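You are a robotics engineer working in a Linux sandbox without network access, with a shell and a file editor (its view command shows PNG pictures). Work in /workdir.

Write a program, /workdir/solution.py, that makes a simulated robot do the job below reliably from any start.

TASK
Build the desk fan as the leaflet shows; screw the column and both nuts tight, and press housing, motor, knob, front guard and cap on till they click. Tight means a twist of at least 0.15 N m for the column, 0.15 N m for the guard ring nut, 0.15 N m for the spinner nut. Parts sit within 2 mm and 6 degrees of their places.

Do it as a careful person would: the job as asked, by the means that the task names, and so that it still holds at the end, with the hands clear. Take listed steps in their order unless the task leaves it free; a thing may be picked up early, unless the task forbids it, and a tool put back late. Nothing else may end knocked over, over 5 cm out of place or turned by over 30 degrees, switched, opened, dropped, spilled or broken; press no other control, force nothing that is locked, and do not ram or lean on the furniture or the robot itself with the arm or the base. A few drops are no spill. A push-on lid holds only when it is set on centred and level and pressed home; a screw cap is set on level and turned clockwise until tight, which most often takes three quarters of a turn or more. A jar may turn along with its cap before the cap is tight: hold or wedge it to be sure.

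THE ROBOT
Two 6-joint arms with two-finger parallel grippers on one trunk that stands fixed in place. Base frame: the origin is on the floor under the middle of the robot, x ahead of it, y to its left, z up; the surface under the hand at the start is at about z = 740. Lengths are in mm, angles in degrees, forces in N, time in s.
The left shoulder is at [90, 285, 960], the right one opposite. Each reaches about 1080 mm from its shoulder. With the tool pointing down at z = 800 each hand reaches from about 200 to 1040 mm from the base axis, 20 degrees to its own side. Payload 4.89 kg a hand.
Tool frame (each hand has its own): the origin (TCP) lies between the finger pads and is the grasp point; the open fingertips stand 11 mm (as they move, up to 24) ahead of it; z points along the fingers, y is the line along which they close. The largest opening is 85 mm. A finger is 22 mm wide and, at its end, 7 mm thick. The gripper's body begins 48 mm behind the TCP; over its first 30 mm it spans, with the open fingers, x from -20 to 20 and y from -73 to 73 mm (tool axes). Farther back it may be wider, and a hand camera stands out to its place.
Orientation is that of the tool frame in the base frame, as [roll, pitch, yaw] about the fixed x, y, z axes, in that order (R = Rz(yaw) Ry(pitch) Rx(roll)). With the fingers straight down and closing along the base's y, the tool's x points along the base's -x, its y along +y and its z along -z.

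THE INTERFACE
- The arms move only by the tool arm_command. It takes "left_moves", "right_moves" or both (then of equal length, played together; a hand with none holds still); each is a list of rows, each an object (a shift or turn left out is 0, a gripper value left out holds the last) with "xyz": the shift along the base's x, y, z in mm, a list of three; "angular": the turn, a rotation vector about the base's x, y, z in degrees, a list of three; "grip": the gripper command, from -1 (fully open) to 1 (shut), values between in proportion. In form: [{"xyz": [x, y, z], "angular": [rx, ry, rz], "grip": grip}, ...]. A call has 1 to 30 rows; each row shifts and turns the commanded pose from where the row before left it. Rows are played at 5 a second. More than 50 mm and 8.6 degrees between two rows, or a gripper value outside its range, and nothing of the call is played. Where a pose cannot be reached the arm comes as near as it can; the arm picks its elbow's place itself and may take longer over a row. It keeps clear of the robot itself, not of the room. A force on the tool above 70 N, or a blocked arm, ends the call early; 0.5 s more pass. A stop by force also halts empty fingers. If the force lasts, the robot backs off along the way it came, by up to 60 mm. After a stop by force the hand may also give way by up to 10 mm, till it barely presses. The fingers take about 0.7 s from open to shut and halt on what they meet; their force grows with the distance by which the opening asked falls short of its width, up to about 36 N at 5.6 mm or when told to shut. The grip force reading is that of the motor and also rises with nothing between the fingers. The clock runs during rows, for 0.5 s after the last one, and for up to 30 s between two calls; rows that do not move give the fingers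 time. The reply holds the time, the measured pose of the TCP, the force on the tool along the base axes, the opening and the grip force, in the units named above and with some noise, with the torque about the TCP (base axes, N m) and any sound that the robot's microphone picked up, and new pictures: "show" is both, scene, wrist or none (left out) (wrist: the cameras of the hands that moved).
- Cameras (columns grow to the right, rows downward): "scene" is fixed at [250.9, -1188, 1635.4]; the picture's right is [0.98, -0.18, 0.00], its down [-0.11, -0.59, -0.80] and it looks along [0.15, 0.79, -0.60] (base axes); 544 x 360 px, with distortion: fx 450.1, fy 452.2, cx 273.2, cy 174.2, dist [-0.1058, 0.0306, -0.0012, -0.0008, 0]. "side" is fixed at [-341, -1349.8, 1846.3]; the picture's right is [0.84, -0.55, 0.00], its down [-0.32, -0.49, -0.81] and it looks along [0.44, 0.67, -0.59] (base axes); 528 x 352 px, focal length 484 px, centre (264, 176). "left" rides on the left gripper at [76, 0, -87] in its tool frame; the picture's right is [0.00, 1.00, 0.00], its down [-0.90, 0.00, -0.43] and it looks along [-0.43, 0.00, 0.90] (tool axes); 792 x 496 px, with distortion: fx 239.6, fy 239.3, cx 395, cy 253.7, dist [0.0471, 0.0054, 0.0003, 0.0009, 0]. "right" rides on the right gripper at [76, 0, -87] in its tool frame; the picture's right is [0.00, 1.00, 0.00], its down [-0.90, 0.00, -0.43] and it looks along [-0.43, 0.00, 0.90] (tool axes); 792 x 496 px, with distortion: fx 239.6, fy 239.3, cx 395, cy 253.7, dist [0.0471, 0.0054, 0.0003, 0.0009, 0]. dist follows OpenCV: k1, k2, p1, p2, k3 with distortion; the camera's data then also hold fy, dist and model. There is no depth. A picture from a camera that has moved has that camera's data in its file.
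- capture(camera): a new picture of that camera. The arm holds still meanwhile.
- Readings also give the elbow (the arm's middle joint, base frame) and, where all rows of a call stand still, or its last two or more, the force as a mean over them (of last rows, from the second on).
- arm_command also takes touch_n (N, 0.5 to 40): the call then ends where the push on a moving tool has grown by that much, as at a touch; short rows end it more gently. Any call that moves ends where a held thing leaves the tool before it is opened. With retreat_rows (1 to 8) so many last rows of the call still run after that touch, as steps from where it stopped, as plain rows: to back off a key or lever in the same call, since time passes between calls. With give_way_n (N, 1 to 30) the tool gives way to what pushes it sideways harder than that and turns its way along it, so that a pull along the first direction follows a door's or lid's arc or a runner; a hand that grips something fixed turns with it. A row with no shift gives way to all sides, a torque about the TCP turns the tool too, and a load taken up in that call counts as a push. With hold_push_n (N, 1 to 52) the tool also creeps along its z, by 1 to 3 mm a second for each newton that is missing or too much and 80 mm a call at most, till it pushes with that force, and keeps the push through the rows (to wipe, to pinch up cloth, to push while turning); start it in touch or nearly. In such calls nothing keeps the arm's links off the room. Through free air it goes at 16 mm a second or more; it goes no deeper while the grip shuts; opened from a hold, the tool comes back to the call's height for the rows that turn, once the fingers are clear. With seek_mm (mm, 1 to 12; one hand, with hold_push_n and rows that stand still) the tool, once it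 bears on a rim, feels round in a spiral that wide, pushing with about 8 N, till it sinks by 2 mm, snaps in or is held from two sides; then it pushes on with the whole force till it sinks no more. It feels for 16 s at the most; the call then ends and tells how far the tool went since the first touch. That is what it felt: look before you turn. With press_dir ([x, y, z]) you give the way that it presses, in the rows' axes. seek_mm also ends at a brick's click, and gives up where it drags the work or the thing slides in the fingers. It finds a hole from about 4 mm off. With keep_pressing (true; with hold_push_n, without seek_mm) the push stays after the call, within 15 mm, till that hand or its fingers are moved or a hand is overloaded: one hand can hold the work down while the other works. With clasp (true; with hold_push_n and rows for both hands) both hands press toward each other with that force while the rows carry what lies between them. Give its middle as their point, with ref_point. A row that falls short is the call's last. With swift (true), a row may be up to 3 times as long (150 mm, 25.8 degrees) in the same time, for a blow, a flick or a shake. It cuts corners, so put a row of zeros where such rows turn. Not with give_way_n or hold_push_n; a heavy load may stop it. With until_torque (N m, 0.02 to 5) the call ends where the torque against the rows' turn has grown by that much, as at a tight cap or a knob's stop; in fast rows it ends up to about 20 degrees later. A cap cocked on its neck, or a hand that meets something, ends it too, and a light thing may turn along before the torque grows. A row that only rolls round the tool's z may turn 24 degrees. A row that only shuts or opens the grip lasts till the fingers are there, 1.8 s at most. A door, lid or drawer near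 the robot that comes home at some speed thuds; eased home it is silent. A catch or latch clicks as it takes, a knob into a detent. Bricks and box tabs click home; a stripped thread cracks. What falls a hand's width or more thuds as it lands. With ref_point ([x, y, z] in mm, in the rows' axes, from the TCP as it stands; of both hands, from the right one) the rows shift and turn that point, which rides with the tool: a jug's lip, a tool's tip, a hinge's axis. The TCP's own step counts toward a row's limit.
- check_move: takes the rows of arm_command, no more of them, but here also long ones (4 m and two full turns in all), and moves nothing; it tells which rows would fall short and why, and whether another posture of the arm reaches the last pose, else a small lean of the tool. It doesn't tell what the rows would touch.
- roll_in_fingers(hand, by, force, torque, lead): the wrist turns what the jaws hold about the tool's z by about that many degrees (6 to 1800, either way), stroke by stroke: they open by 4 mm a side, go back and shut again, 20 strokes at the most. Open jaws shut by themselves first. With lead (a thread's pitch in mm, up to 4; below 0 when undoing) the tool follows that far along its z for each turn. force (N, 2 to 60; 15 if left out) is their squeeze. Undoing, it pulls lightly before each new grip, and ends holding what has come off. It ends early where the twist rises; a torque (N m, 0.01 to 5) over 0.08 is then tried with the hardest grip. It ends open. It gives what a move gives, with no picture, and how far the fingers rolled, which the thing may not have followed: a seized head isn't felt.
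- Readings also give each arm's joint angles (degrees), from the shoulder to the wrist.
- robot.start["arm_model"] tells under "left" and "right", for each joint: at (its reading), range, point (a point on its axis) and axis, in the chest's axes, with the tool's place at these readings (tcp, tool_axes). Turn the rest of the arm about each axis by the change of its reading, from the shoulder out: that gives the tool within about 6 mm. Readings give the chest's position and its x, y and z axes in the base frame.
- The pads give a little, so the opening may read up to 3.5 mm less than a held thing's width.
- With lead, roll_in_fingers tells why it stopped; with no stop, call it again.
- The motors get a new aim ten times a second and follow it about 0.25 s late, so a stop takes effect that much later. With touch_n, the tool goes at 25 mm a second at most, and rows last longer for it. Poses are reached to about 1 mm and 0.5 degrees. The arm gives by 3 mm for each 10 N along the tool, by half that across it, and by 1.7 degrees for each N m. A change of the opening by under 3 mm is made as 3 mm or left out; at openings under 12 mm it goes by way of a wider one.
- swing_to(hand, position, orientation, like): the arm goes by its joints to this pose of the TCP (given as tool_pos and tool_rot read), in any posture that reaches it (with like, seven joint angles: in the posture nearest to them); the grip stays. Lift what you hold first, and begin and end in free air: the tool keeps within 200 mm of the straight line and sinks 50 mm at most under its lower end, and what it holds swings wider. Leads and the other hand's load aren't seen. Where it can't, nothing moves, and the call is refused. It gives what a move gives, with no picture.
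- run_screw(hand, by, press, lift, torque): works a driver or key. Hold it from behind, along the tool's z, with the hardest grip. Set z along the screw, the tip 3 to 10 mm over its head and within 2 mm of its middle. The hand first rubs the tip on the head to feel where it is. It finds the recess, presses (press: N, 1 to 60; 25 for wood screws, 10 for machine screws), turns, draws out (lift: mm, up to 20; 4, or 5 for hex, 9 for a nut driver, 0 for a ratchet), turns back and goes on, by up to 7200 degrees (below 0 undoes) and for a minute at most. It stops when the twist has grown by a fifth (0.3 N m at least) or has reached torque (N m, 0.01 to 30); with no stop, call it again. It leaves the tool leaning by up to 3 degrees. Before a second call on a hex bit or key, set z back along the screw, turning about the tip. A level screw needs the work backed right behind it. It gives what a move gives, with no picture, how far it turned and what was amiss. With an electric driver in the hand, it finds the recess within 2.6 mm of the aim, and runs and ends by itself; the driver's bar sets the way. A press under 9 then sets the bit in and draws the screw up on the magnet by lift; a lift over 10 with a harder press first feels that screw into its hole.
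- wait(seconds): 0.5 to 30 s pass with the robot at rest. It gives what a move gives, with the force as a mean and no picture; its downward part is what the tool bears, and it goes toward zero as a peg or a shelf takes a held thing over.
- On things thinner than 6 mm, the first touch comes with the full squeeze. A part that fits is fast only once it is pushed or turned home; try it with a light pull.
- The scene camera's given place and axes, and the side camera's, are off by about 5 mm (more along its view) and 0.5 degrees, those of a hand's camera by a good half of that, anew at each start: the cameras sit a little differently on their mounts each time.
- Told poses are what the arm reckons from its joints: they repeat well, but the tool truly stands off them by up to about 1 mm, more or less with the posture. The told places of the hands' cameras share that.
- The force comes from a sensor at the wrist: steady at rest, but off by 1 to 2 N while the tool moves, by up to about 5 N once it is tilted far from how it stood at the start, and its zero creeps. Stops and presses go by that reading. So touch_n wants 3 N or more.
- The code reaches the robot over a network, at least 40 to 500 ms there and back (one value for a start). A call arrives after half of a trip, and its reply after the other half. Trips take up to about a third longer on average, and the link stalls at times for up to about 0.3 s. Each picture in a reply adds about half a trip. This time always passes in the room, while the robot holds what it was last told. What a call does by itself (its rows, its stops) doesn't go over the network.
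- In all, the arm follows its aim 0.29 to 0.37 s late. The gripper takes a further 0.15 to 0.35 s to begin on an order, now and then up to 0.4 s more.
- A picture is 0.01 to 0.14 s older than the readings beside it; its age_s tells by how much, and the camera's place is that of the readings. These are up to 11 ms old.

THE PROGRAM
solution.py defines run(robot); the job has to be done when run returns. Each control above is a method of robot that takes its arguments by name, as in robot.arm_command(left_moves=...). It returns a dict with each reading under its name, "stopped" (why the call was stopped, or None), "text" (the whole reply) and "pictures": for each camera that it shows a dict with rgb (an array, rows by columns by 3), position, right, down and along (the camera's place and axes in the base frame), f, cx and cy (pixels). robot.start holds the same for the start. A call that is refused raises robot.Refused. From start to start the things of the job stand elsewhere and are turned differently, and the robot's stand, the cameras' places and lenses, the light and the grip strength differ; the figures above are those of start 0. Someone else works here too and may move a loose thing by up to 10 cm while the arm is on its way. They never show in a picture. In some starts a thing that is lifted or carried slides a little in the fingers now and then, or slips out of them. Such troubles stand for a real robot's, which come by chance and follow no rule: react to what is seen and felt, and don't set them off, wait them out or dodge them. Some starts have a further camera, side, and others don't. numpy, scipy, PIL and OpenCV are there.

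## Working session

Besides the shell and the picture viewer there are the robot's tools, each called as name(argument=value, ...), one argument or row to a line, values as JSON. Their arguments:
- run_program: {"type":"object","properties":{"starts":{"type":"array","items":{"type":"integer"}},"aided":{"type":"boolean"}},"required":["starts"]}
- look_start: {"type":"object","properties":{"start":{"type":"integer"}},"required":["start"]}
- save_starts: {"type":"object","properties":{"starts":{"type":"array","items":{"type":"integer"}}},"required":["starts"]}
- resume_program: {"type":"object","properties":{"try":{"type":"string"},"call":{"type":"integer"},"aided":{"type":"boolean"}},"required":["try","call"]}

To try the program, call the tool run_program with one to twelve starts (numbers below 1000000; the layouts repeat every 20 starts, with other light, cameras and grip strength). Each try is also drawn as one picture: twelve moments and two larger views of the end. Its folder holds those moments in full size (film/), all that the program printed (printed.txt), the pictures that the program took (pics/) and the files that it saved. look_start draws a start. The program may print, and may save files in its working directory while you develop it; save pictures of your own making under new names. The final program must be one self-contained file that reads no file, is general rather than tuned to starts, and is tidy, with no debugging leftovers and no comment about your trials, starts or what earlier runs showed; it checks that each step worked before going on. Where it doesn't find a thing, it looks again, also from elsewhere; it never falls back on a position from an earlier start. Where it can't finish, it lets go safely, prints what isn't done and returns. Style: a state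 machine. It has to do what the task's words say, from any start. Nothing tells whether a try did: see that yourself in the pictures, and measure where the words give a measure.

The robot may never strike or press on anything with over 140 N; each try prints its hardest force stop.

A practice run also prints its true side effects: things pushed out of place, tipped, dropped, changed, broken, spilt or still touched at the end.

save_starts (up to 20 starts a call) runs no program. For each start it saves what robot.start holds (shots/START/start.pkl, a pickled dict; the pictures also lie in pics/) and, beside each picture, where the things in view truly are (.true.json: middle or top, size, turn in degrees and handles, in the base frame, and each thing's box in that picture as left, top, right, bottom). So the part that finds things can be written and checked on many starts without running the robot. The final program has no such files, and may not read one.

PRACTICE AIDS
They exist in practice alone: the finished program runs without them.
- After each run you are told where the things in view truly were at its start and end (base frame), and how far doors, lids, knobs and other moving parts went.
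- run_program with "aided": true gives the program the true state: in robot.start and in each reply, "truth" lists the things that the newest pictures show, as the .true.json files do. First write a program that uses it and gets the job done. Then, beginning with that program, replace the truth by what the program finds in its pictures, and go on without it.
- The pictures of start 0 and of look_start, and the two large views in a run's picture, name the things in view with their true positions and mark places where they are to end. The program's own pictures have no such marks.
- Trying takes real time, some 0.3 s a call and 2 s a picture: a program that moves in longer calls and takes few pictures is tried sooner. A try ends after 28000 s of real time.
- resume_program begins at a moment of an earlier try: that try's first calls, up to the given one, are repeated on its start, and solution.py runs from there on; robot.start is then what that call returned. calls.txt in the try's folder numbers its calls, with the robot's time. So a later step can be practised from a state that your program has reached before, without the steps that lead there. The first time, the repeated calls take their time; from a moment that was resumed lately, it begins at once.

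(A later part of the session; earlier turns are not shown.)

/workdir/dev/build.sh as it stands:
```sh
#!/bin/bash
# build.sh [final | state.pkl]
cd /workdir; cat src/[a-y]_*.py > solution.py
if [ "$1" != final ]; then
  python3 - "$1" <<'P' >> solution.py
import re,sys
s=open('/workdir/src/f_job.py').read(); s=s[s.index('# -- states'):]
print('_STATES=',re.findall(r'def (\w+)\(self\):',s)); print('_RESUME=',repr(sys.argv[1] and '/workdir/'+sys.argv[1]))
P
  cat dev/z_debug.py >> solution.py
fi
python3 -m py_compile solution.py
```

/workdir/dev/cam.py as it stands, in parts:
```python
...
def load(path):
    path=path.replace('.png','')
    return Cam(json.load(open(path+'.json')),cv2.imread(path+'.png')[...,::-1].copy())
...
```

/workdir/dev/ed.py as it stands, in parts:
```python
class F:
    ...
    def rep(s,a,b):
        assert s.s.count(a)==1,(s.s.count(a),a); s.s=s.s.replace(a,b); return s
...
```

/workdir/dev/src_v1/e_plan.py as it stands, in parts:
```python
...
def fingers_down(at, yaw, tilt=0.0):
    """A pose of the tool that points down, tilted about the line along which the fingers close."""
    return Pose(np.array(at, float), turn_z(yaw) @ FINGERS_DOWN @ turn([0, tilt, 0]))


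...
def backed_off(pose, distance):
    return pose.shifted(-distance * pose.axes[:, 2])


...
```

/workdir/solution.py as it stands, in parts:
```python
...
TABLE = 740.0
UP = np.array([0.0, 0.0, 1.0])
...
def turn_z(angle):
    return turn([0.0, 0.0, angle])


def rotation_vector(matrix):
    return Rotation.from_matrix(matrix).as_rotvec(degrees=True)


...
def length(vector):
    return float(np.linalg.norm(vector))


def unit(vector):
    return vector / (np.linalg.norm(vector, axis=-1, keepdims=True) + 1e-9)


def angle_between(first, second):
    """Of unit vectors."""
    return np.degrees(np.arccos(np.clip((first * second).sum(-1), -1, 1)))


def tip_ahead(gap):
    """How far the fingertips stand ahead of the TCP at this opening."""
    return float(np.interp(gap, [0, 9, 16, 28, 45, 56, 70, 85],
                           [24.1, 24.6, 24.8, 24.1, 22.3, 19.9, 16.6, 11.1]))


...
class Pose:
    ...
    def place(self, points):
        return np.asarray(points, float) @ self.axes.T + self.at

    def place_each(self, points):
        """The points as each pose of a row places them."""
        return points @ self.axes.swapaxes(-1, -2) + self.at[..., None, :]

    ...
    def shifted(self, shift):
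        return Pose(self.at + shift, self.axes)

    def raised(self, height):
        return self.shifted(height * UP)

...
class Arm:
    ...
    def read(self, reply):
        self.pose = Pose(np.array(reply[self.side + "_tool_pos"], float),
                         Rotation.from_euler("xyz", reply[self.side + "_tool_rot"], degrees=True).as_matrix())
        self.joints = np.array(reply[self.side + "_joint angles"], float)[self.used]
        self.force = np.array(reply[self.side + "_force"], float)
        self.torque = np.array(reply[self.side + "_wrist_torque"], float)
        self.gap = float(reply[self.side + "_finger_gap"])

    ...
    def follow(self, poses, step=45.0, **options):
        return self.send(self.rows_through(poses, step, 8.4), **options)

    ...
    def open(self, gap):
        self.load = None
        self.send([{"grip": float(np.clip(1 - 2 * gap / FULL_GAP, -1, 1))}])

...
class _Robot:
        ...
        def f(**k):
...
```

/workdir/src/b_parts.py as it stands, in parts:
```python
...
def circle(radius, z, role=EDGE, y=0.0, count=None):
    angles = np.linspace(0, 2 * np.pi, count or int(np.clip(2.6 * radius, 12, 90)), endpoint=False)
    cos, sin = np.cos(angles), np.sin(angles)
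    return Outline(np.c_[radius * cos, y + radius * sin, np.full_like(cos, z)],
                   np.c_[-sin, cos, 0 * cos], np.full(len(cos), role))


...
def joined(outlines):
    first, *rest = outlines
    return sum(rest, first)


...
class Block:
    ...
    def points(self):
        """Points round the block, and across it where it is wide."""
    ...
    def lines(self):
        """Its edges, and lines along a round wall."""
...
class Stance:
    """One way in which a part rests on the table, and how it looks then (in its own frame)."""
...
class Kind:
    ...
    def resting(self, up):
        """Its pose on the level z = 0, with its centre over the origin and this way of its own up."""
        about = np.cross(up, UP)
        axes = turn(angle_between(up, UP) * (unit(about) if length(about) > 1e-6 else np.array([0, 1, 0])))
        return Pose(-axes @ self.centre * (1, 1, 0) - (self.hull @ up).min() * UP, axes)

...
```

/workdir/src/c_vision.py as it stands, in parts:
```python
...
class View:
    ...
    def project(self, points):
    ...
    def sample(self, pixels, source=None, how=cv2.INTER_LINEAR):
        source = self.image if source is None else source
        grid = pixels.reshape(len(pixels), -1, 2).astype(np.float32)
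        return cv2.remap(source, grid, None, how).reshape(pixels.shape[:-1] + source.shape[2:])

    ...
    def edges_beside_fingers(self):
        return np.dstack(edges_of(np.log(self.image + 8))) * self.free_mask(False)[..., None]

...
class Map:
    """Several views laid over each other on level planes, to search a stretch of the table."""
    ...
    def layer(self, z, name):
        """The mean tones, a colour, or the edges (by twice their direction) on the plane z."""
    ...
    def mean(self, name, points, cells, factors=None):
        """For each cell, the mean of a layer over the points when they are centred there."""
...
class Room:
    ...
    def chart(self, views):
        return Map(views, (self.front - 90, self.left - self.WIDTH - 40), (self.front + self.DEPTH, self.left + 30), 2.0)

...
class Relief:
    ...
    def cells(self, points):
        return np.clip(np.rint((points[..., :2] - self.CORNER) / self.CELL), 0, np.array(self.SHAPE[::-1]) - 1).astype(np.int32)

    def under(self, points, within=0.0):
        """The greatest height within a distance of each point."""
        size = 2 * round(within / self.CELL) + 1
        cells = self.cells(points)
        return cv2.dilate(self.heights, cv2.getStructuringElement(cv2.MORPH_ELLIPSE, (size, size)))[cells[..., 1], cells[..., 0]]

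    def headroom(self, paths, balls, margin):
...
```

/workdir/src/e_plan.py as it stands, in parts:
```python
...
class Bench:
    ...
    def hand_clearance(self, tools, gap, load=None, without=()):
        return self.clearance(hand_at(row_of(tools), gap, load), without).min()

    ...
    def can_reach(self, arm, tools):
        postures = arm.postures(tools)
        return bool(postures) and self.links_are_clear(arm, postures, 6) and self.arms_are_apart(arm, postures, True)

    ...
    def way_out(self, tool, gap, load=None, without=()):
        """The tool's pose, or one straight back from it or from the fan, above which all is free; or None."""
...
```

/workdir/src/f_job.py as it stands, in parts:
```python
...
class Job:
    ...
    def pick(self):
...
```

```bash
cd /workdir && cat src/e_plan.py; cat dev/z_debug.py
```

```text
# ---------------------------------------------------------------- planning

def fitting_grips(kind):
    """The tool's poses on a part, in the part's frame, by which it can be fitted."""
    grip = kind.grip
    centred = not any(grip.tips[:2])
    spins = range(0, 360, 15 if centred or not kind.period else int(kind.period))
    if kind is COVER:
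        spins = (*range(15, 166, 15), 255, 270, 285)    # the camera sees its hole
    return row_of([upright(0, 0, 0, spin) @ fingers_down(grip.tips, 0) @ upright(0, 0, -tip_ahead(grip.width), flip)
                   for spin in spins for flip in ((0,) if centred else (0, 180))])


def pinches(kind, up):
    """The part's width, the way of closing and the points between the pads, for each way to pinch it."""
    level = unit(np.cross(UP, up + (1e-6, 0, 0)) * 1e6)
    for block in kind.blocks:
        half = np.array([block.a, block.b, (block.high - block.low) / 2])
        core = np.linspace(block.low, block.high, 9)[:, None] * UP
        if block.a:
            for way in np.eye(3):
                face = np.array(list(product((-1, -0.5, 0, 0.5, 1), repeat=3))) * half * (1 - way)
                yield 2 * half @ way, way, np.unique(face, axis=0) + core[4]
        elif block.solid and half[2] > 4 and 5 < block.radius < 30:
            for angle in range(0, 180, 15):
                yield 2 * block.radius, turn_z(angle) @ level, core
        elif kind is REAR_GUARD and block.solid and half[2] > 4:
            for angle in range(0, 360, 15):
                way = turn_z(angle) @ level
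                yield kind.grip.width, way, core + way * kind.grip.tips[1] - UP


def pinching(width, way, contact, approach):
    """Poses of the tool for a pinch from one side, and how deep the part then sits in the pads."""
    axes = np.c_[np.cross(way, approach), way, approach]
    offsets = np.array(list(product((0, -4, 4, -8, 8, -14, 14), (0,), (12, 8, 5, 2, -1, -4))), float)
    tips = contact.mean(0) + offsets @ axes.T
    x, _, z = np.moveaxis((contact - tips[:, None]) @ axes, -1, 0)
    bite = np.minimum(np.minimum(11 - np.abs(x), -z), 32 + z).max(1)
    return Pose(tips - tip_ahead(width) * approach, np.broadcast_to(axes, (len(tips), 3, 3))), bite


@dataclass
class Grasp:
    cost: float
    load: Load
    gap: float              # the opening on the way to the part
    pick: Pose              # of the tool
    up: np.ndarray = None   # the part's own way that is to point up when it is set aside


@dataclass
class Plan:
    """How an arm takes a part, and how it puts it into the fan or onto another place of the table."""
    arm: Arm
    thing: Thing
    load: Load
    gap: float
    pick: Pose
    put: Pose               # of the tool
    aside: Thing = None     # the part at that other place
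    in_seat: bool = False   # whether it has only to go on from where it is


class Bench:
    """What is known to be where, and the ways of the arms between it all."""

    def __init__(self, arms):
        self.arms, self.room, self.fan, self.loose = arms, None, None, []
        self.suspects = []      # a lost part wherever it may be on the fan
        self.shunned = []       # poses of the tool at which a grasp has failed

    def things(self, without=()):
        known = [self.fan, *self.loose, *self.suspects, *(self.room.strangers if self.room else [])]
        return [thing for thing in known if thing is not None and thing not in without]

    # -- clearance

    def clearance(self, balls, without=(), table=True):
        """For each set of balls its least distance from the table, the room and the things."""
        points, radii = balls[..., :3], balls[..., 3]
        least = points[..., 2] - TABLE if table else np.full(radii.shape, 100.0)
        if self.room:
            least = np.minimum(least, self.room.distance(points) - 8)
        for thing in self.things(without):
            near = np.linalg.norm(points - thing.centre, axis=-1) < radii + thing.kind.girth + 30
            if near.any():
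                least[near] = np.minimum(least[near], thing.distance(points[near]))
        return (least - radii).min(-1)

    def hand_clearance(self, tools, gap, load=None, without=()):
        return self.clearance(hand_at(row_of(tools), gap, load), without).min()

    def links_are_clear(self, arm, postures, margin):
        return self.clearance(np.vstack([arm.link_balls(joints)[0] for joints in postures])) > margin

    def arms_are_apart(self, arm, postures, parked=False):
        """Whether the arm keeps clear of the other one where that is now, or else where it parks."""
        other = next(other for other in self.arms if other is not arm)
        theirs = other.all_balls(other.parked if parked else other.joints)
        mine = np.vstack([arm.all_balls(joints) for joints in postures])
        gaps = np.linalg.norm(mine[:, None, :3] - theirs[:, :3], axis=-1) - mine[:, 3:] - theirs[:, 3]
        return gaps.min() > (25 if parked else 10)

    def can_reach(self, arm, tools):
        postures = arm.postures(tools)
        return bool(postures) and self.links_are_clear(arm, postures, 6) and self.arms_are_apart(arm, postures, True)

    # -- ways

    def way_out(self, tool, gap, load=None, without=()):
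        """The tool's pose, or one straight back from it or from the fan, above which all is free; or None."""
        if self.fan is None:
            return tool
        least = min(self.hand_clearance([tool], gap, load, without) - 1, 2)
        away = unit((tool.at - self.fan.middle) * (1, 1, 0)) + 0.15 * UP
        for distance, way in product((0, 30, 60, 100, 150), (-tool.axes[:, 2], away)):
            out = tool.shifted(distance * way)
            tools = [tool.shifted(part * way) for part in range(0, distance, 10)]
            if self.hand_clearance(tools + [out.raised(rise) for rise in range(0, 260, 12)], gap, load, without) > least:
                return out
        return None

    def crossings(self, arm, start, end):
        """Ways from above one pose to above another, the best first.

        A load goes as low as is free and, where it can, between the things; an empty hand goes over them all.
        """
        first, last = (arm.solve(pose, spare=-1) for pose in (start, end))
        if first is None or last is None:
            return
        shares = np.linspace(0, 1, 61)
        axes = np.array([arm.chain(first + share * (last - first))[2].axes for share in shares])
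        axes[[0, -1]] = start.axes, end.axes
        balls = hand_at(Pose(np.zeros((len(shares), 3)), axes), arm.gap, arm.load)
        under = -(balls[..., 2] - balls[..., 3]).min(-1)
        span = (end.at - start.at) * (1, 1, 0)
        side = np.cross(UP, unit(span + (1e-3, 0, 0)))
        bends = [(0.5, 0), *product((0.1, 0.3, 0.5, 0.7, 0.9), (-200, -150, -110, -70, -35, 35, 70, 110, 150, 200))]
        paths, spans = [], []
        for along, aside in bends:
            corners = np.array([start.at, start.at + along * (end.at - start.at) + aside * side, end.at])
            stations = np.r_[0, np.cumsum(np.linalg.norm(np.diff(corners[:, :2], axis=0), axis=1) + 1e-3)]
            paths.append(np.transpose([np.interp(shares * stations[-1], stations, values) for values in corners.T]))
            spans.append(stations[-1])
        paths, spans = np.array(paths), np.array(spans)
        heights = np.maximum(TABLE + under + (12 if arm.load else 85),
                             Relief(self.room, self.things()).headroom(paths[..., :2], balls, 12))
        heights[:, [0, -1]] = np.maximum(heights[:, [0, -1]], (start.at[2], end.at[2]) if arm.load else 0)
        heights = np.minimum(np.maximum.accumulate(heights, 1), np.maximum.accumulate(heights[:, ::-1], 1)[:, ::-1])
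        costs = spans + heights.max(1)
        if arm.load:
            fall = np.minimum(heights - under - TABLE, 90) + 200 * ~self.room.holds(paths, 25)
            costs += spans * fall.mean(1) / 15
        order, pace = np.argsort(costs), 30 if arm.load else 42
        swing = max(np.abs(last - first)[5], length(rotation_vector(end.axes @ start.axes.T)))
        for rise, step, k in [*product((0, 50, 110, 180), (pace, 12), order[:3]), *product((0, 110, 220), (12,), order[3::2])]:
            stops = np.linspace(0, len(shares) - 1, int(max(spans[k] / step, swing / 8)) + 2)
            stops = np.unique(stops.round().astype(int))
            level = np.maximum(heights[k], min(heights[k, 0], heights[k, -1]) + rise)
            level = maximum_filter1d(level, 2 * np.diff(stops).max() + 1)
            if not arm.load and step == pace:
                level = np.maximum(level, paths[k, :, 2])
            yield [Pose(np.r_[paths[k, stop, :2], level[stop]], axes[stop]) for stop in stops]

    def route(self, arm, goal, into=()):
        """Poses that lead to the goal, or None; the last two come down on it, and may lead in between things."""
        start = self.way_out(arm.pose, arm.gap, arm.load) or arm.pose
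        end = self.way_out(goal, arm.gap, arm.load, into) or goal
        for crossing in self.crossings(arm, start, end):
            postures = arm.postures([*crossing, end, goal], arm.joints, 0.2)
            if (postures and abs(postures[0][5] - arm.joints[5]) < 180 and self.links_are_clear(arm, postures, -4)
                    and self.hand_clearance(crossing, arm.gap, arm.load) > -4 and self.arms_are_apart(arm, postures)
                    and arm.can_follow([start, *crossing, end, goal])):
                return [start, *crossing, end, goal]
        return None

    def free_turn(self, arm, way):
        """How far the wrist can turn about the upright tool: anticlockwise for way 1, else clockwise."""
        step = 10 * way * np.sign(arm.chain(arm.joints)[1][5] @ UP)
        for count in range(1, 36):
            if (abs(arm.joints[5] + count * step) > arm.range[5, 1] - 8
                    or self.hand_clearance([arm.pose.spun(10 * way * count)], arm.gap + 10, None, [self.fan]) < 5):
                break
        return 10 * (count - 1)

    def outlooks(self, arm, spot, yaw, distance, slant=0.0, spread=180):
        """Poses from which the arm's camera sees the spot.

        At best the tool points down at this yaw, and the camera looks so far aslant toward the fingers.
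        """
        sight = turn([0, -slant, 0]) @ UP
        yaws = yaw + np.array(sorted(range(-spread, spread + 1, 20), key=abs))
        for tilt, more in ((0, 0), (0, 35), (0, 80), (20, 20), (40, 30), (0, 150), (40, 110)):
            for angle, sign in product(yaws, (1, -1) if tilt else (1,)):
                axes = fingers_down(spot, angle, sign * tilt).axes
                pose = Pose(spot - axes @ (CAMERA_IN_TOOL + (distance + more) * sight), axes)
                if (axes[2] @ sight < -0.6 and self.hand_clearance([pose], arm.gap, arm.load) > 14
                        and self.can_reach(arm, [pose, pose.raised(20)]) and self.way_out(pose, arm.gap, arm.load)):
                    yield pose

    # -- grasps

    def openings(self, thing, on_part, width):
        """For poses of the tool on a thing: the opening to go there with, and a cost that is endless where none is free."""
        picks = thing.pose @ on_part
        gaps, costs = np.zeros(len(picks.at)), np.full(len(picks.at), np.inf)
        shut = hand_at(picks, width)
        open_yet = (self.clearance(shut, [thing], False) > 1) & ((shut[..., 2] - shut[..., 3]).min(-1) > TABLE + 1.4)
        for extra in (16, 9):
            gap, chosen = min(width + extra, FULL_GAP), np.flatnonzero(open_yet)
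            balls = np.concatenate([hand_at(backed_off(picks[chosen], back), gap) for back in (0, 12, 25, 45)], 1)
            free = self.clearance(balls, [thing], False)
            good = (free > 2) & ((thing.distance(balls[..., :3]) - balls[..., 3]).min(-1) > 1)
            gaps[chosen[good]], open_yet[chosen[good]] = gap, False
            costs[chosen[good]] = 2 * (16 - extra) + 3 * np.maximum(10 - free[good], 0)
        return gaps, costs

    def fitting_grasps(self, thing):
        on_part, width = fitting_grips(thing.kind), thing.kind.grip.width
        gaps, costs = self.openings(thing, on_part, width)
        return [Grasp(costs[k], Load(thing.kind, on_part[k].inverse(), width), gaps[k], thing.pose @ on_part[k])
                for k in np.flatnonzero(gaps)]

    def tidying_grasps(self, thing):
        """Grasps on a thing that lies anyhow, by which it can be set down as nearly upright as may be."""
        kind, up, found = thing.kind, thing.pose.axes[2], []
        for width, way, contact in pinches(kind, up):
            if abs(way @ up) > 0.5:
                continue
            across = np.cross(way, UP) if abs(way[2]) < 0.5 else np.array([1.0, 0, 0])
            stances = [np.cross(across, way), across, -across, np.cross(way, across)] if kind.tumbles else [UP]
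            for lean, facing in product((0, -14, 14, -27, 27, -38, 38, -45, 45, -52, 52), (1, -1)):
                approach = turn(lean * way) @ unit(way * (way @ up) - up)
                on_part, bite = pinching(width, facing * way, contact, approach)
                shut = hand_at(on_part, width)
                bite[(kind.distance(shut[..., :3]) - shut[..., 3]).min(-1) < -1.2] = 0
                ends = {}
                for number, then_up in enumerate(stances):
                    height = (shut[..., :3] @ then_up - shut[..., 3]).min(-1) - (kind.hull @ then_up).min()
                    tilt = angle_between(-approach, then_up)
                    if tilt < 56 and (then_up[2] > -0.5 or kind is not MOTOR):
                        ends[number] = np.where((height > 1.4) & (bite > 3), 200 * (1 - then_up[2]) + tilt ** 2 / 100, np.inf)
                if not ends:
                    continue
                gaps, costs = self.openings(thing, on_part, width)
                costs += (angle_between(-approach, up) ** 2 / 100 + 60 * abs(way @ up) + 6 * np.maximum(8 - bite, 0)
                          + 0.5 * np.linalg.norm(on_part.at + (tip_ahead(width) - 7) * approach - contact.mean(0), axis=1))
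                for number, then in ends.items():
                    k = np.argmin(costs + then)
                    if np.isfinite(costs[k] + then[k]):
                        found.append(Grasp(costs[k] + then[k], Load(kind, on_part[k].inverse(), width), gaps[k],
                                           thing.pose @ on_part[k], stances[number]))
        return found

    def reachable(self, grasps, thing, arms):
        """The grasps that one of the arms can make, each with its arm, the best first."""
        def cost(option):
            arm, grasp = option
            swing, *likeness = (length(rotation_vector(grasp.pick.axes @ pose.axes.T)) for pose in [arm.pose, *self.shunned])
            return grasp.cost + swing / 30 + 40 * arms.index(arm) + sum(3 * max(40 - angle, 0) for angle in likeness)

        arms = [arm for arm in arms if length((thing.middle - arm.points[0])[:2]) < 1150]
        for arm, grasp in sorted(product(arms, grasps), key=cost):
            out = self.way_out(grasp.pick, grasp.load.width, grasp.load, [thing])
            if out and self.can_reach(arm, [backed_off(grasp.pick, 45), grasp.pick, out.raised(60)]):
                yield arm, grasp

    def seat_for(self, arm, load, step, near):
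        """The tool's pose that puts the load into its seat, turned as little as need be from near."""
        seat = self.fan.pose @ step.seat(step.home)
        puts = [seat.spun(spin) @ load.held.inverse() for spin in range(0, 360, 360 if step.kind.period else 15)]
        wrist = arm.solve(near)

        def cost(put):
            cramped = max(3 - self.hand_clearance([put], load.width + 6), 0)
            joints = arm.solve(put)
            return np.inf if joints is None else 400 * round(cramped) + (0 if wrist is None else abs(joints - wrist)[5])

        for put in sorted(puts, key=cost):
            tools = [put.raised(8), put.raised(step.entry - step.home + 30)]
            if self.hand_clearance(tools, load.width + 10, None, [self.fan]) > 4 and self.can_reach(arm, tools):
                return put
        return None

    def spot_for(self, arm, load, up, near, without=()):
        """The load, this way up, on a free and handy place of the table near a pose of the tool; or None."""
        rest = load.kind.resting(up)
        spots = np.array(list(product(np.arange(40, 460, 20) + self.room.front, np.arange(-480, 481, 20), [TABLE + 10])))
        free = np.min([self.room.distance(spots) - 50, spots[:, 0] - self.room.front - 10,
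                       np.linalg.norm((spots - self.fan.middle)[:, :2], axis=1) - self.fan.kind.reach - 0.3 * self.fan.kind.height]
                      + [np.linalg.norm(spots[:, None, :2] - thing.hull()[:, :2], axis=-1).min(1)
                         for thing in self.things(without)], axis=0)
        free -= np.linalg.norm(rest.place(load.kind.hull)[:, :2], axis=1).max()
        reach = np.linalg.norm((spots - arm.points[0])[:, :2], axis=1)
        cost = np.linalg.norm(spots - near.at, axis=1) - 8 * np.minimum(free, 45)
        usable = np.flatnonzero((free > 14) & (reach > 380) & (reach < 760))
        handy = (k for k in usable[np.argsort(cost[usable])]
                 if self.can_reach(arm, [fingers_down(spots[k] + (0, y, 20), 0) for y in (-30, 30)]))
        wrist = arm.solve(near, spare=-1)
        for k in islice(handy, 0, 45, 3):
            options = []
            for yaw in range(0, 360, 20):
                pose = upright(*spots[k, :2], TABLE, yaw) @ rest
                put = pose @ load.held.inverse()
                tools = [put.raised(8), backed_off(put, 50), put.raised(50)]
                top = np.degrees(np.arctan2(*pose.axes[1::-1, 2]))
                righting = [fingers_down(put.at, top + flip, tilt) for flip, tilt in ((0, 45), (180, -45))]
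                if (self.hand_clearance(tools, load.width + 14, None, without) > 6 and self.can_reach(arm, tools)
                        and (abs(up[2]) > 0.5 or any(self.can_reach(arm, [tool, backed_off(tool, 50)]) for tool in righting))):
                    options.append((0 if wrist is None else np.abs(arm.solve(tools[0]) - wrist).max(), yaw, pose))
            if options:
                return Thing(load.kind, min(options)[2])
        return None

    def fitting_plans(self, thing, step, arms):
        """Ways to get the standing part into the fan."""
        for arm, grasp in self.reachable(self.fitting_grasps(thing), thing, arms):
            put = self.seat_for(arm, grasp.load, step, grasp.pick)
            if put:
                yield Plan(arm, thing, grasp.load, grasp.gap, grasp.pick, put)

    def in_the_way(self, thing, step):
        """A loose part beside the fan but for which the standing part could be fitted, or None."""
        seat, trial = self.fan.pose.place(step.seat(step.home).at), copy(self)
        near = [other for other in self.loose if other is not thing and other.distance(seat) < 90]
        for other in near and [None, *sorted(near, key=lambda other: other.distance(seat))]:
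            trial.loose = [kept for kept in trial.loose if kept is not other]
            if any(trial.fitting_plans(thing, step, self.arms)):
                return other
        return None

    def plans(self, thing, step, arms):
        """Ways to get the part into the fan, or else to a better place or stance."""
        if thing.stands and thing.kind is step.kind:
            yield from self.fitting_plans(thing, step, arms)
        for arm, grasp in islice(self.reachable(self.tidying_grasps(thing), thing, arms), 8):
            aside = self.spot_for(arm, grasp.load, grasp.up, grasp.pick, [thing])
            if aside:
                yield Plan(arm, thing, grasp.load, grasp.gap, grasp.pick, aside.pose @ grasp.load.held.inverse(), aside)

    def drags(self, thing, arms):
        """Ways to draw a part toward free table with shut fingertips on its top: the arm, its pose, its shift."""
        hull = np.c_[thing.hull(), np.zeros(len(thing.kind.hull))]
        shifts = [shift for shift in (40 * turn_z(angle)[0] for angle in range(0, 360, 20))
                  if self.room.holds(thing.middle + shift, 20)]
        shifts.sort(key=lambda shift: -sum(min(self.clearance(hull + (*share * shift, 0), [thing], False), 25)
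                                           for share in (0.3, 0.6, 1)))
        for shift, arm, yaw in product(shifts[:4], arms, range(0, 360, 30)):
            tool = fingers_down((*thing.middle[:2], hull[:, 2].max() + tip_ahead(0)), yaw)
            tools = [tool.raised(40), tool, tool.shifted(shift)]
            if self.hand_clearance(tools, 0, None, [thing]) > 2 and self.can_reach(arm, tools) and self.way_out(tools[0], 0):
                yield arm, tool, shift

    def plans_in_seat(self, thing, seat, arms):
        """Ways to take hold of a part that sits in its seat but is not home."""
        for arm, grasp in self.reachable(self.fitting_grasps(thing), thing, arms):
            put = seat @ grasp.load.held.inverse()
            yield Plan(arm, thing, grasp.load, grasp.gap, grasp.pick, put, in_seat=True)


# ---- development only
import json as _json, pickle as _pickle, time as _time, os as _os, sys as _sys, glob as _glob, traceback as _tb
_D=dict(n=0,t=0,calls=0,truth={})
_TN={'fan':'desk fan base','motor':'desk fan motor'}
def _r(v,k=1): return np.round(np.asarray(v,float),k).tolist()
def _log(*a):
    with open('log.txt','a') as f: print(*a,file=f)
def _note(reply):
    _D['t']=reply.get('time',_D['t']); _D['calls']+=1
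    if 'truth' in reply and reply.get('pictures'):
        for n in {t['name'] for t in reply['truth']}: _D['truth'][n]=[dict(t,seen=_D['n']+1) for t in reply['truth'] if t['name']==n]
def _truth(name,at):
    c=_D['truth'].get(_TN.get(name,name))
    return c and min(c,key=lambda t:length(np.subtract(t['centre'][:2],at[:2])))
def _true(name,at):
    t=_truth(name,at)
    return f"err {_r(at-t['centre'])} tyaw {t['yaw']} tilt {t['tilt']} foot {t['foot_top_z'][0]}" if t else ''
class _Robot:
    def __init__(s,r): s.r=r; s.start=r.start; s.Refused=r.Refused
    def __getattr__(s,n):
        def f(**k):
            reply=getattr(s.r,n)(**k); _note(reply)
            ex=[l[:150] for l in reply['text'].split('\n') if l.strip() and not l.startswith(('time','left_','right_','chest','left joints','right joints','truth','picture'))]
            o={a:b for a,b in k.items() if not a.endswith('_moves')}; h='left' if 'left_moves' in k else 'right'
            if n=='check_move' and ('short' in reply['text'] or not _D.get('cm')): _D['cm']=1; _log('      check',reply['text'].split('truth')[0][:200])
            if n=='arm_command' and (ex or set(o)-{'show'} or 'grip' in k[h+'_moves'][0]):
                _log(f"      c{_D['calls']} {h[0]} {len(k[h+'_moves'])}x {o} p{reply[h+'_tool_pos']} r{reply[h+'_tool_rot']} F{reply[h+'_force']} T{reply[h+'_wrist_torque']} g{reply[h+'_finger_gap']}",*ex)
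            for h,p in (reply.get('pictures') or {}).items(): _D['pic']=p
            return reply
        return f
_look=Arm.look
def look(self):
    v=_look(self); _D['n']+=1; v.name=f"v{_D['n']:03d}"; v.n=_D['n']
    cv2.imwrite(v.name+'.png',_D['pic']['rgb'][...,::-1],[cv2.IMWRITE_PNG_COMPRESSION,1]); d={k:(x.tolist() if hasattr(x,'tolist') else x) for k,x in _D['pic'].items() if k!='rgb'}
    d.update(tool_at=v.tool.at.tolist(),tool_axes=v.tool.axes.tolist(),gap=v.gap,side=self.side,mount=self.eye.mount.tolist(),grey=self.eye.grey.tolist(),load=self.load and [self.load.kind.name,self.load.held.at.tolist(),self.load.held.axes.tolist()],done=_D['job'].done,truth=_D['truth'])
    _json.dump(d,open(v.name+'.json','w')); return v
Arm.look=look
_locate=locate
def locate(view,thing,*a):
    f=_locate(view,thing,*a)
    if a==(20,): return f
    g=f or thing; ft=fit_outline([view],g.kind.outline,g.pose,(1.5,))
    _log(f"    {view.name} locate {thing.kind.name} {'ok' if f else 'NONE'} at {_r(g.middle[:2])} yaw {rotation_vector(g.pose.axes)[2]:.1f} moved {length(g.middle-thing.middle):.1f} sup {ft.support:.2f} sight {ft.in_sight:.2f} col {colour_share(view,g,g.kind.filled):.2f}/{colour_share(view,g,g.kind.empty):.2f}",_true(thing.kind.name,g.centre))
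    return f
_hs=slide_between
def slide_between(a,view):
    self=_D['job']; arm=self.plan.arm; f=_hs(a,view)
    _log(f"    {view.name} slide {f:.1f} gap {arm.gap}",_true(arm.load.kind.name,(arm.pose@arm.load.held).place(arm.load.kind.centre))); return f
_tw=twist_between
def twist_between(*a): f=_tw(*a); _log('    twist',f); return f
_cal=Job.calibrate
def calibrate(self,arm): _cal(self,arm); _log('    mount',arm.side,_r(arm.eye.mount,2))
Job.calibrate=calibrate
_ts=Job.take_stock
def take_stock(self,views):
    r=_ts(self,views); _log('    stock',[(t.kind.name[-6:],int(t.tilt),_r(t.middle[:2],0),round(float(t.score),2)) for t in self.bench.things()]); return r
Job.take_stock=take_stock
def _pack(t): return (t.kind.name,t.pose.at,t.pose.axes)
def _snap(self):
    b=self.bench; r=b.room
    return dict(done=self.done,eyes=[(a.eye.mount,a.eye.grey) for a in self.arms],room=(r.front,r.left,r.easel.at,r.easel.axes,[_pack(t) for t in r.strangers]),fan=_pack(b.fan),loose=[_pack(t) for t in b.loose])
def _case(views,kind,spot):
    _pickle.dump(dict(_snap(_D['job']),views=[v.n for v in views],kind=kind.name,spot=spot,truth=_D['truth'].get(_TN.get(kind.name,kind.name))),open(f"case_{_D['n']:03d}.pkl",'wb'))
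_fp=Job.find_part
def find_part(self,views,kind,spot):
    near=_sys._getframe(1).f_code.co_name!='sweep'
    if near: _case(views,kind,spot)
    f=_fp(self,views,kind,spot)
    if near or f and f.score>0.45: _log(f"    {'case' if near else 'tile'}_{_D['n']:03d} {kind.name} {len(views)} views spot {_r(spot,0)}",f"FOUND {_r(f.centre,0)} t{f.tilt:.0f} score {f.score:.2f} {_true(kind.name,f.centre)}" if f else f"NONE {_true(kind.name,spot)}")
    return f
Job.find_part=find_part
def _state(name):
    f=getattr(Job,name)
    def g(self):
        if name=='choose': _pickle.dump(_snap(self),open(f"state_{_D['calls']}.pkl",'wb'))
        x=''
        if self.plan and name in('release','press','screw','tighten'): x=f'h {self.height_of_load():.1f} (start {self.step.start} home {self.step.home})'
        if name=='choose' and self.done and self.setbacks+self.moves_aside==0: k=STEPS[self.done-1].kind.name; x='now '+str([(t['centre'],t['tilt']) for t in _D['truth'].get(_TN.get(k,k),[])])
        if name=='pick': p=self.plan; x=f"{p.arm.side} {p.thing.kind.name} tilt {angle_between(-p.pick.axes[:,2],UP):.0f} aside {p.aside and (_r(p.aside.middle,0),int(p.aside.tilt))}"
        _log(f"[{self.done}] {name} c{_D['calls']} t{_D['t']:.0f} real {_time.time()-_D['t0']:.0f} {x}")
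        try: return f(self)
        except Setback as e: _log('  SETBACK',e); raise
    g.__name__=name; setattr(Job,name,g)
for _n in _STATES: _state(_n)
def _make(robot):
    _D['t0']=_time.time(); job=_D['job']=Job(_Robot(robot))
    if _RESUME:
        s=_pickle.load(open(_RESUME,'rb')); job.done=s['done']; job.calibrated=True; K={k.name:k for k in [st.kind for st in STEPS]+[STRANGER,fan_after(job.done)]}
        un=lambda p:Thing(K[p[0]],Pose(p[1],p[2]))
        for a,(m,g) in zip(job.arms,s['eyes']): a.eye.mount,a.eye.grey=m,g
        r=s['room']; job.bench.room=Room(r[0],r[1],Pose(r[2],r[3]),220.,[un(p) for p in r[4]]); job.bench.fan=un(s['fan']); job.bench.loose=[un(p) for p in s['loose']]
        job.set_up=job.choose
    return job
def run(robot): _make(robot).run()
```

```bash
cd /workdir && awk 'length>120 {print FILENAME":"FNR": "$0}' src/*.py; cat dev/ed.py; cat dev/st.py; cat dev/h_inj.py dev/inj.sh; ls runs/036_start29 | head -30; grep -n "^\[[45]\]" runs/036_start29/log.txt | head -40
```

```text
src/b_parts.py:182:         return Stance(self.resting(np.array([-1.0, 0, 0])), joined(sides + ends), np.array(filled), np.array(empty), 360)
src/c_vision.py:286:         _, _, stats, middles = cv2.connectedComponentsWithStats((chart.layer(TABLE + 28, "yellow") > 0.5).astype(np.uint8))
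src/c_vision.py:293:         return Map(views, (self.front - 90, self.left - self.WIDTH - 40), (self.front + self.DEPTH, self.left + 30), 2.0)
src/c_vision.py:320:         shapes = [(thing.pose.place(block.points()), block, thing.tilt) for thing in things for block in thing.kind.blocks]
src/c_vision.py:322:             corners = [[(x, y, min(1.73 * foot + 9, 268)) for x in (foot, 200) for y in (-room.easel_half, room.easel_half)]
src/c_vision.py:329:                 cv2.circle(self.heights, cells.mean(0).round().astype(int).tolist(), round(radius), top, max(round(width), 1))
src/c_vision.py:334:         return np.clip(np.rint((points[..., :2] - self.CORNER) / self.CELL), 0, np.array(self.SHAPE[::-1]) - 1).astype(np.int32)
src/c_vision.py:340:         return cv2.dilate(self.heights, cv2.getStructuringElement(cv2.MORPH_ELLIPSE, (size, size)))[cells[..., 1], cells[..., 0]]
src/c_whereabouts.py:41:             shown = np.linalg.norm(np.cross(lines.tangents, way), axis=1) * (np.abs(normals @ unit(way * (1, 1, 0))) < 0.13)
src/c_whereabouts.py:70:                                 cv2.GaussianBlur(colour, (0, 0), blur), depths]).astype(np.float32) for blur in self.BLURS]
src/c_whereabouts.py:183:         ends = poses[order].place_each(self.kind.centre + 15 * np.array([(0, 0, 0), UP, (0, bool(self.kind.period), 0)]))
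src/c_whereabouts.py:229:     first, second = (view.sample(view.project(view.tool.place(points + moves[:, None, None] * UP)), view.edges_beside_fingers())
src/e_plan.py:120:             if self.hand_clearance(tools + [out.raised(rise) for rise in range(0, 260, 12)], gap, load, without) > least:
src/e_plan.py:157:         for rise, step, k in [*product((0, 50, 110, 180), (pace, 12), order[:3]), *product((0, 110, 220), (12,), order[3::2])]:
src/e_plan.py:205:         """For poses of the tool on a thing: the opening to go there with, and a cost that is endless where none is free."""
src/e_plan.py:243:                         ends[number] = np.where((height > 1.4) & (bite > 3), 200 * (1 - then_up[2]) + tilt ** 2 / 100, np.inf)
src/e_plan.py:248:                           + 0.5 * np.linalg.norm(on_part.at + (tip_ahead(width) - 7) * approach - contact.mean(0), axis=1))
src/e_plan.py:260:             swing, *likeness = (length(rotation_vector(grasp.pick.axes @ pose.axes.T)) for pose in [arm.pose, *self.shunned])
src/e_plan.py:289:         spots = np.array(list(product(np.arange(40, 460, 20) + self.room.front, np.arange(-480, 481, 20), [TABLE + 10])))
src/e_plan.py:291:                        np.linalg.norm((spots - self.fan.middle)[:, :2], axis=1) - self.fan.kind.reach - 0.3 * self.fan.kind.height]
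src/e_plan.py:310:                         and (abs(up[2]) > 0.5 or any(self.can_reach(arm, [tool, backed_off(tool, 50)]) for tool in righting))):
src/e_plan.py:352:             if self.hand_clearance(tools, 0, None, [thing]) > 2 and self.can_reach(arm, tools) and self.way_out(tools[0], 0):
src/f_job.py:435:                 arm.follow([arm.pose.shifted((2 + seek / 4) * turn_z(angle)[0]) for angle in range(0, 361, 30)] + [arm.pose])
class F:
    def __init__(s,p): s.p='/workdir/'+p; s.s=open(s.p).read()
    def rep(s,a,b):
        assert s.s.count(a)==1,(s.s.count(a),a); s.s=s.s.replace(a,b); return s
    def between(s,a,b,new):
        i=s.s.index(a); j=s.s.index(b,i) if b else len(s.s); s.s=s.s[:i]+new+s.s[j:]; return s
    def __enter__(s): return s
    def __exit__(s,t,*a):
        if t is None: open(s.p,'w').write(s.s)
# st.py prefix : compact story of each run
import sys,re,glob
for d in sorted(glob.glob(f'/workdir/runs/{sys.argv[1]}*')):
    out=[]; step=None; L=open(d+'/log.txt').read().split('\n')
    for l in L:
        m=re.match(r'\[(\d+)\] (\w+) c(\d+)',l); s=None
        if m: cur=m
        if m and m[2]=='search': s='SEARCH'
        elif m and m[2]=='pick' and 'aside (' in l and bad: s='aside'+re.search(r'(\d+)\)$',l)[1]
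        elif 'INJ' in l: s='D'+re.search(r'from (-?\d+)',l)[1]
        elif 'SETBACK' in l and 'was dropped' not in l: s=f'!{cur[2]}:'+re.sub(r'^the |(ballast|speed|base|motor|guard|hub) (?=weight|switch|knob|cover|housing|ring|cap)','',l.split('SETBACK ')[1])[-26:]
        elif 'case_' in l:
            f=re.search(r'FOUND.* t(\d+) score ([\d.]+)(?: err \[(.*?)\].*tilt (\d+) foot ([\d.]+))?',l)
            if not f: s='none'
            elif not f[3]: s=f't{f[1]}s{f[2][1:]}'
            else:
                e=sum(float(x)**2 for x in f[3].split(','))**.5; s=f't{f[1]}'+(f'z{float(f[5])-740:.0f}' if float(f[5])>742 else '')+(f's{f[2][1:]}' if float(f[2])<.68 else '')+(f'E{e:.0f}/t{f[4]}' if e>4 else '')
            if not bad: s=None
        if m and int(m[1])!=step: step=int(m[1]); bad=False; first=True
        if s:
            if first: out.append(f'\n  [{step}]'); first=False
            bad=True; out.append(s)
    txt=' '.join(out).split('\n'); 
    if len(sys.argv)>2: txt=[t for t in txt if re.search(sys.argv[2],t)]
    print(d.split('/')[-1],[l for l in L if l.startswith('[')][-1][:28],'|',''.join(t[:330] for t in txt).replace('  ',' '))

_RATE=float(_RATE); _send=Arm.send
def send(self,rows,**o):
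    job=_D['job']; rng=_D.setdefault('rng',np.random.default_rng(int(abs(self.robot.start['left_tool_pos'][1])*10)+_SEED))
    fr=_sys._getframe(1); st=set()
    while fr: st.add(fr.f_code.co_name); fr=fr.f_back
    if self.load and job.plan and st&{'carry','move_aside','set_down'} and len(rows)>1 and 'unload' not in st and job.setbacks<3:
        low=(self.pose@self.load.held).place(self.load.kind.hull)[:,2].min()-TABLE
        for k,r in enumerate(rows[:27]):
            low+=r.get('xyz',[0,0,0])[2]
            if rng.random()<_RATE*(0.2 if low<40 else 1):
                name=self.load.kind.name; w=self.load.width; self.load=None
                rows=[dict(x) for x in rows[:k+3]]; rows[k]['grip']=float(max(1-2*(w+8)/85,-1))
                try: _send(self,rows,**{a:b for a,b in o.items() if a!='show'}); _send(self,[{},{}])
                except Setback: pass
                _log(f'  INJ {name} from {low:.0f} at {_r(self.pose.at-job.bench.fan.middle,0)}')
                raise Setback(f'the {name} was dropped')
    return _send(self,rows,**o)
Arm.send=send
#!/bin/bash
# inj.sh rate seed [state]
cd /workdir/dev; ./build.sh $3; echo "_RATE=$1; _SEED=$2" >> ../solution.py; cat h_inj.py >> ../solution.py
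calls.txt
case_057.pkl
case_067.pkl
case_072.pkl
case_089.pkl
case_094.pkl
film
film.png
log.txt
pics
printed.txt
solution.py
state_120.pkl
state_150.pkl
state_173.pkl
state_195.pkl
state_218.pkl
state_230.pkl
state_249.pkl
state_297.pkl
state_326.pkl
state_337.pkl
state_359.pkl
state_388.pkl
state_407.pkl
state_461.pkl
state_479.pkl
state_549.pkl
state_57.pkl
state_574.pkl
91:[4] choose c150 t330 real 441 now [([566.0, -20.0, 755.0], 0)]
92:[4] inspect c150 t330 real 441 
95:[4] pick c153 t336 real 444 left base cover tilt 0 aside None
98:[4] carry c157 t342 real 448 
102:[4] insert c160 t348 real 452 
107:[4] release c169 t362 real 461 h 13.9 (start 14 home 14)
109:[4] verify c171 t364 real 462 
111:[4] advance c173 t367 real 464 
112:[5] choose c173 t367 real 464 now [([582.0, 9.0, 769.0], 0)]
113:[5] inspect c173 t367 real 466 
116:[5] pick c177 t383 real 472 right speed knob tilt 14 aside ([740.0, -100.0, 740.0], 0)
119:[5] move_aside c180 t389 real 475 
122:[5] study c184 t397 real 479 
125:[5] choose c195 t417 real 494 
126:[5] inspect c195 t417 real 494 
130:[5] pick c200 t429 real 500 right speed knob tilt 0 aside None
133:[5] carry c205 t436 real 503 
135:[5] insert c208 t441 real 507 
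137:[5] press c210 t445 real 510 h 35.5 (start 35.5 home 34)
139:[5] release c211 t446 real 512 h 32.8 (start 35.5 home 34)
141:[5] verify c216 t453 real 517 
143:[5] advance c218 t456 real 519 
```

```bash
cd /workdir/dev && python3 - <<'E'
from ed import F
with F('src/b_parts.py') as f:
    f.rep('''        return Stance(self.resting(np.array([-1.0, 0, 0])), joined(sides + ends), np.array(filled), np.array(empty), 360)
''','''        rest = self.resting(np.array([-1.0, 0, 0]))
        return Stance(rest, joined(sides + ends), np.array(filled), np.array(empty), 360)
''')
with F('src/c_vision.py') as f:
    f.rep('''        _, _, stats, middles = cv2.connectedComponentsWithStats((chart.layer(TABLE + 28, "yellow") > 0.5).astype(np.uint8))
''','''        yellow = chart.layer(TABLE + 28, "yellow") > 0.5
        _, _, stats, middles = cv2.connectedComponentsWithStats(yellow.astype(np.uint8))
''')
    f.rep('''        return Map(views, (self.front - 90, self.left - self.WIDTH - 40), (self.front + self.DEPTH, self.left + 30), 2.0)
''','''        low, high = (self.front - 90, self.left - self.WIDTH - 40), (self.front + self.DEPTH, self.left + 30)
        return Map(views, low, high, 2.0)
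''')
    f.rep('''        shapes = [(thing.pose.place(block.points()), block, thing.tilt) for thing in things for block in thing.kind.blocks]
''','''        shapes = [(thing.pose.place(block.points()), block, thing.tilt)
                  for thing in things for block in thing.kind.blocks]
''')
    f.rep('''            corners = [[(x, y, min(1.73 * foot + 9, 268)) for x in (foot, 200) for y in (-room.easel_half, room.easel_half)]
''','''            corners = [list(product((foot, 200), (-room.easel_half, room.easel_half), [min(1.73 * foot + 9, 268)]))
''')
    f.rep('''                cv2.circle(self.heights, cells.mean(0).round().astype(int).tolist(), round(radius), top, max(round(width), 1))
''','''                middle = cells.mean(0).round().astype(int).tolist()
                cv2.circle(self.heights, middle, round(radius), top, max(round(width), 1))
''')
    f.rep('''        return np.clip(np.rint((points[..., :2] - self.CORNER) / self.CELL), 0, np.array(self.SHAPE[::-1]) - 1).astype(np.int32)
''','''        cells = np.rint((points[..., :2] - self.CORNER) / self.CELL)
        return np.clip(cells, 0, np.array(self.SHAPE[::-1]) - 1).astype(np.int32)
''')
    f.rep('''        cells = self.cells(points)
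        return cv2.dilate(self.heights, cv2.getStructuringElement(cv2.MORPH_ELLIPSE, (size, size)))[cells[..., 1], cells[..., 0]]
''','''        cells, disc = self.cells(points), cv2.getStructuringElement(cv2.MORPH_ELLIPSE, (size, size))
        return cv2.dilate(self.heights, disc)[cells[..., 1], cells[..., 0]]
''')
with F('src/c_whereabouts.py') as f:
    f.rep('''            shown = np.linalg.norm(np.cross(lines.tangents, way), axis=1) * (np.abs(normals @ unit(way * (1, 1, 0))) < 0.13)
''','''            shown = np.linalg.norm(np.cross(lines.tangents, way), axis=1)
            shown *= np.abs(normals @ unit(way * (1, 1, 0))) < 0.13
''')
    f.rep('''                                cv2.GaussianBlur(colour, (0, 0), blur), depths]).astype(np.float32) for blur in self.BLURS]
''','''                                cv2.GaussianBlur(colour, (0, 0), blur), depths]).astype(np.float32)
                     for blur in self.BLURS]
''')
    f.rep('''        ends = poses[order].place_each(self.kind.centre + 15 * np.array([(0, 0, 0), UP, (0, bool(self.kind.period), 0)]))
''','''        marks = self.kind.centre + 15 * np.array([(0, 0, 0), UP, (0, bool(self.kind.period), 0)])
        ends = poses[order].place_each(marks)
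''')
    f.rep('''    first, second = (view.sample(view.project(view.tool.place(points + moves[:, None, None] * UP)), view.edges_beside_fingers())
''','''    first, second = (view.sample(view.project(view.tool.place(points + moves[:, None, None] * UP)),
                                 view.edges_beside_fingers())
''')
with F('src/e_plan.py') as f:
    f.rep('''            if self.hand_clearance(tools + [out.raised(rise) for rise in range(0, 260, 12)], gap, load, without) > least:
''','''            tools += [out.raised(rise) for rise in range(0, 260, 12)]
            if self.hand_clearance(tools, gap, load, without) > least:
''')
    f.rep('''        for rise, step, k in [*product((0, 50, 110, 180), (pace, 12), order[:3]), *product((0, 110, 220), (12,), order[3::2])]:
''','''        for rise, step, k in [*product((0, 50, 110, 180), (pace, 12), order[:3]),
                              *product((0, 110, 220), (12,), order[3::2])]:
''')
    f.rep('''the opening to go there with, and a cost that is endless where none is free.''','''the opening to go there with, and a cost (endless where none is free).''')
    f.rep('''                        ends[number] = np.where((height > 1.4) & (bite > 3), 200 * (1 - then_up[2]) + tilt ** 2 / 100, np.inf)
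''','''                        cost = 200 * (1 - then_up[2]) + tilt ** 2 / 100
                        ends[number] = np.where((height > 1.4) & (bite > 3), cost, np.inf)
''')
    f.rep('''                costs += (angle_between(-approach, up) ** 2 / 100 + 60 * abs(way @ up) + 6 * np.maximum(8 - bite, 0)
                          + 0.5 * np.linalg.norm(on_part.at + (tip_ahead(width) - 7) * approach - contact.mean(0), axis=1))
''','''                pads = on_part.at + (tip_ahead(width) - 7) * approach
                costs += (angle_between(-approach, up) ** 2 / 100 + 60 * abs(way @ up) + 6 * np.maximum(8 - bite, 0)
                          + 0.5 * np.linalg.norm(pads - contact.mean(0), axis=1))
''')
    f.rep('''            swing, *likeness = (length(rotation_vector(grasp.pick.axes @ pose.axes.T)) for pose in [arm.pose, *self.shunned])
''','''            swing, *likeness = (length(rotation_vector(grasp.pick.axes @ pose.axes.T))
                                for pose in [arm.pose, *self.shunned])
''')
    f.rep('''        rest = load.kind.resting(up)
        spots = np.array(list(product(np.arange(40, 460, 20) + self.room.front, np.arange(-480, 481, 20), [TABLE + 10])))
''','''        rest, fan = load.kind.resting(up), self.fan
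        spots = np.array(list(product(np.arange(40, 460, 20) + self.room.front, range(-480, 481, 20), [TABLE + 10])))
''')
    f.rep('''np.linalg.norm((spots - self.fan.middle)[:, :2], axis=1) - self.fan.kind.reach - 0.3 * self.fan.kind.height]''','''np.linalg.norm((spots - fan.middle)[:, :2], axis=1) - fan.kind.reach - 0.3 * fan.kind.height]''')
    f.rep('''                righting = [fingers_down(put.at, top + flip, tilt) for flip, tilt in ((0, 45), (180, -45))]
''','''                righting = (fingers_down(put.at, top + flip, tilt) for flip, tilt in ((0, 45), (180, -45)))
                can_right = (self.can_reach(arm, [tool, backed_off(tool, 50)]) for tool in righting)
''')
    f.rep('''                        and (abs(up[2]) > 0.5 or any(self.can_reach(arm, [tool, backed_off(tool, 50)]) for tool in righting))):
''','''                        and (abs(up[2]) > 0.5 or any(can_right))):
''')
    f.rep('''            if self.hand_clearance(tools, 0, None, [thing]) > 2 and self.can_reach(arm, tools) and self.way_out(tools[0], 0):
''','''            if (self.hand_clearance(tools, 0, None, [thing]) > 2 and self.can_reach(arm, tools)
                    and self.way_out(tools[0], 0)):
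''')
with F('src/f_job.py') as f:
    f.rep('''                arm.follow([arm.pose.shifted((2 + seek / 4) * turn_z(angle)[0]) for angle in range(0, 361, 30)] + [arm.pose])
''','''                ring = [arm.pose.shifted((2 + seek / 4) * turn_z(angle)[0]) for angle in range(0, 361, 30)]
                arm.follow(ring + [arm.pose])
''')
E
cd /workdir; awk 'length>120 {print FILENAME":"FNR": "$0}' src/*.py; dev/build.sh final; sed -n 88,112p runs/036_start29/log.txt | cut -c1-220
python3 - <<'E'
import ast,re
s=open('/workdir/solution.py').read(); t=ast.parse(s)
names={}
for n in ast.walk(t):
    if isinstance(n,(ast.FunctionDef,ast.ClassDef)): names[n.name]=1
    if isinstance(n,ast.Assign):
        for g in n.targets:
            for x in ast.walk(g):
                if isinstance(x,ast.Name): names[x.id]=1
                if isinstance(x,ast.Attribute): names[x.attr]=1
    if isinstance(n,(ast.Import,ast.ImportFrom)):
        for a in n.names: names[a.asname or a.name]=1
    if isinstance(n,ast.AnnAssign): names[n.target.id]=1
print([n for n in names if len(re.findall(r'\b'+n+r'\b',s))<2])
E
```

```text
[3] verify c148 t328 real 440 
    v046 locate fan ok at [582.2, 8.9] yaw 153.7 moved 2.6 sup 0.89 sight 0.81 col 0.97/0.00 err [0.2, -0.1, 0.0] tyaw 153.0 tilt 0 foot 740.0
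[3] advance c150 t330 real 441 
[4] choose c150 t330 real 441 now [([566.0, -20.0, 755.0], 0)]
[4] inspect c150 t330 real 441 
      c151 l 1x {} p[548.0, -57.3, 824.2] r[-179.9, 0.1, 64.0] F[0.0, 0.1, 0.1] T[-0.01, 0.0, 0.0] g52.6
    v047 locate base cover ok at [828.8, 126.3] yaw 67.4 moved 1.5 sup 0.87 sight 0.89 col 1.00/0.06 err [0.8, -0.7, 0.0] tyaw 66.0 tilt 0 foot 740.0
[4] pick c153 t336 real 444 left base cover tilt 0 aside None
      c155 l 5x {'touch_n': 5} p[828.7, 126.5, 784.4] r[180.0, 0.0, 52.1] F[0.2, -0.2, -0.1] T[0.01, 0.05, -0.01] g52.6
      c156 l 1x {} p[828.7, 126.5, 784.4] r[-179.9, 0.0, 52.1] F[0.3, -0.5, 0.2] T[0.05, 0.04, -0.01] g36.7
[4] carry c157 t342 real 448 
      c159 l 5x {'touch_n': 5} p[581.9, 8.6, 834.0] r[179.7, 0.2, 138.8] F[0.1, -0.3, -0.4] T[0.01, 0.02, -0.01] g36.7
    v049 slide -1.2 gap 36.7 err [-0.9, 0.6, 0.5] tyaw 153.0 tilt 0 foot 789.0
    twist -0.25
[4] insert c160 t348 real 452 
      c165 l 15x {'touch_n': 4} p[582.5, 8.8, 804.2] r[180.0, -0.1, 138.5] F[0.3, -1.1, -1.9] T[0.12, 0.06, 0.0] g35.1 stopped in row 13 (left hand): the force on the tool changed by as much as was asked; the commanded p
    v050 slide -0.0 gap 35.1 err [0.5, -0.3, 0.5] tyaw 161.0 tilt 3 foot 757.0
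      c167 l 4x {'hold_push_n': 8} p[582.4, 9.2, 798.4] r[179.8, 0.2, 138.5] F[-1.0, 0.1, 3.6] T[-0.02, -0.13, 0.02] g35.1
      c169 l 3x {'touch_n': 4} p[582.3, 9.2, 798.3] r[179.8, 0.3, 138.5] F[-0.2, -0.1, 1.1] T[0.01, -0.06, 0.01] g35.1 stopped in row 3 (left hand): the force on the tool changed by as much as was asked; the commanded po
[4] release c169 t362 real 461 h 13.9 (start 14 home 14)
      c170 l 1x {} p[582.4, 9.1, 798.3] r[179.8, -0.2, 138.5] F[-0.2, -0.6, 0.3] T[0.07, -0.04, 0.02] g47.2
[4] verify c171 t364 real 462 
    v051 locate fan ok at [582.8, 8.9] yaw 161.7 moved 0.6 sup 0.88 sight 0.82 col 1.00/0.08 err [0.8, -0.1, 0.0] tyaw 153.0 tilt 0 foot 740.0
[4] advance c173 t367 real 464 
[5] choose c173 t367 real 464 now [([582.0, 9.0, 769.0], 0)]
['__matmul__', '__getitem__', '__add__', '__post_init__']
```

```bash
cd /workdir && dev/build.sh runs/036_start29/state_150.pkl && sed -n 150,151p runs/036_start29/calls.txt | cut -c1-150
```

```text
150 330.3 s arm_command
151 332.0 s arm_command
```

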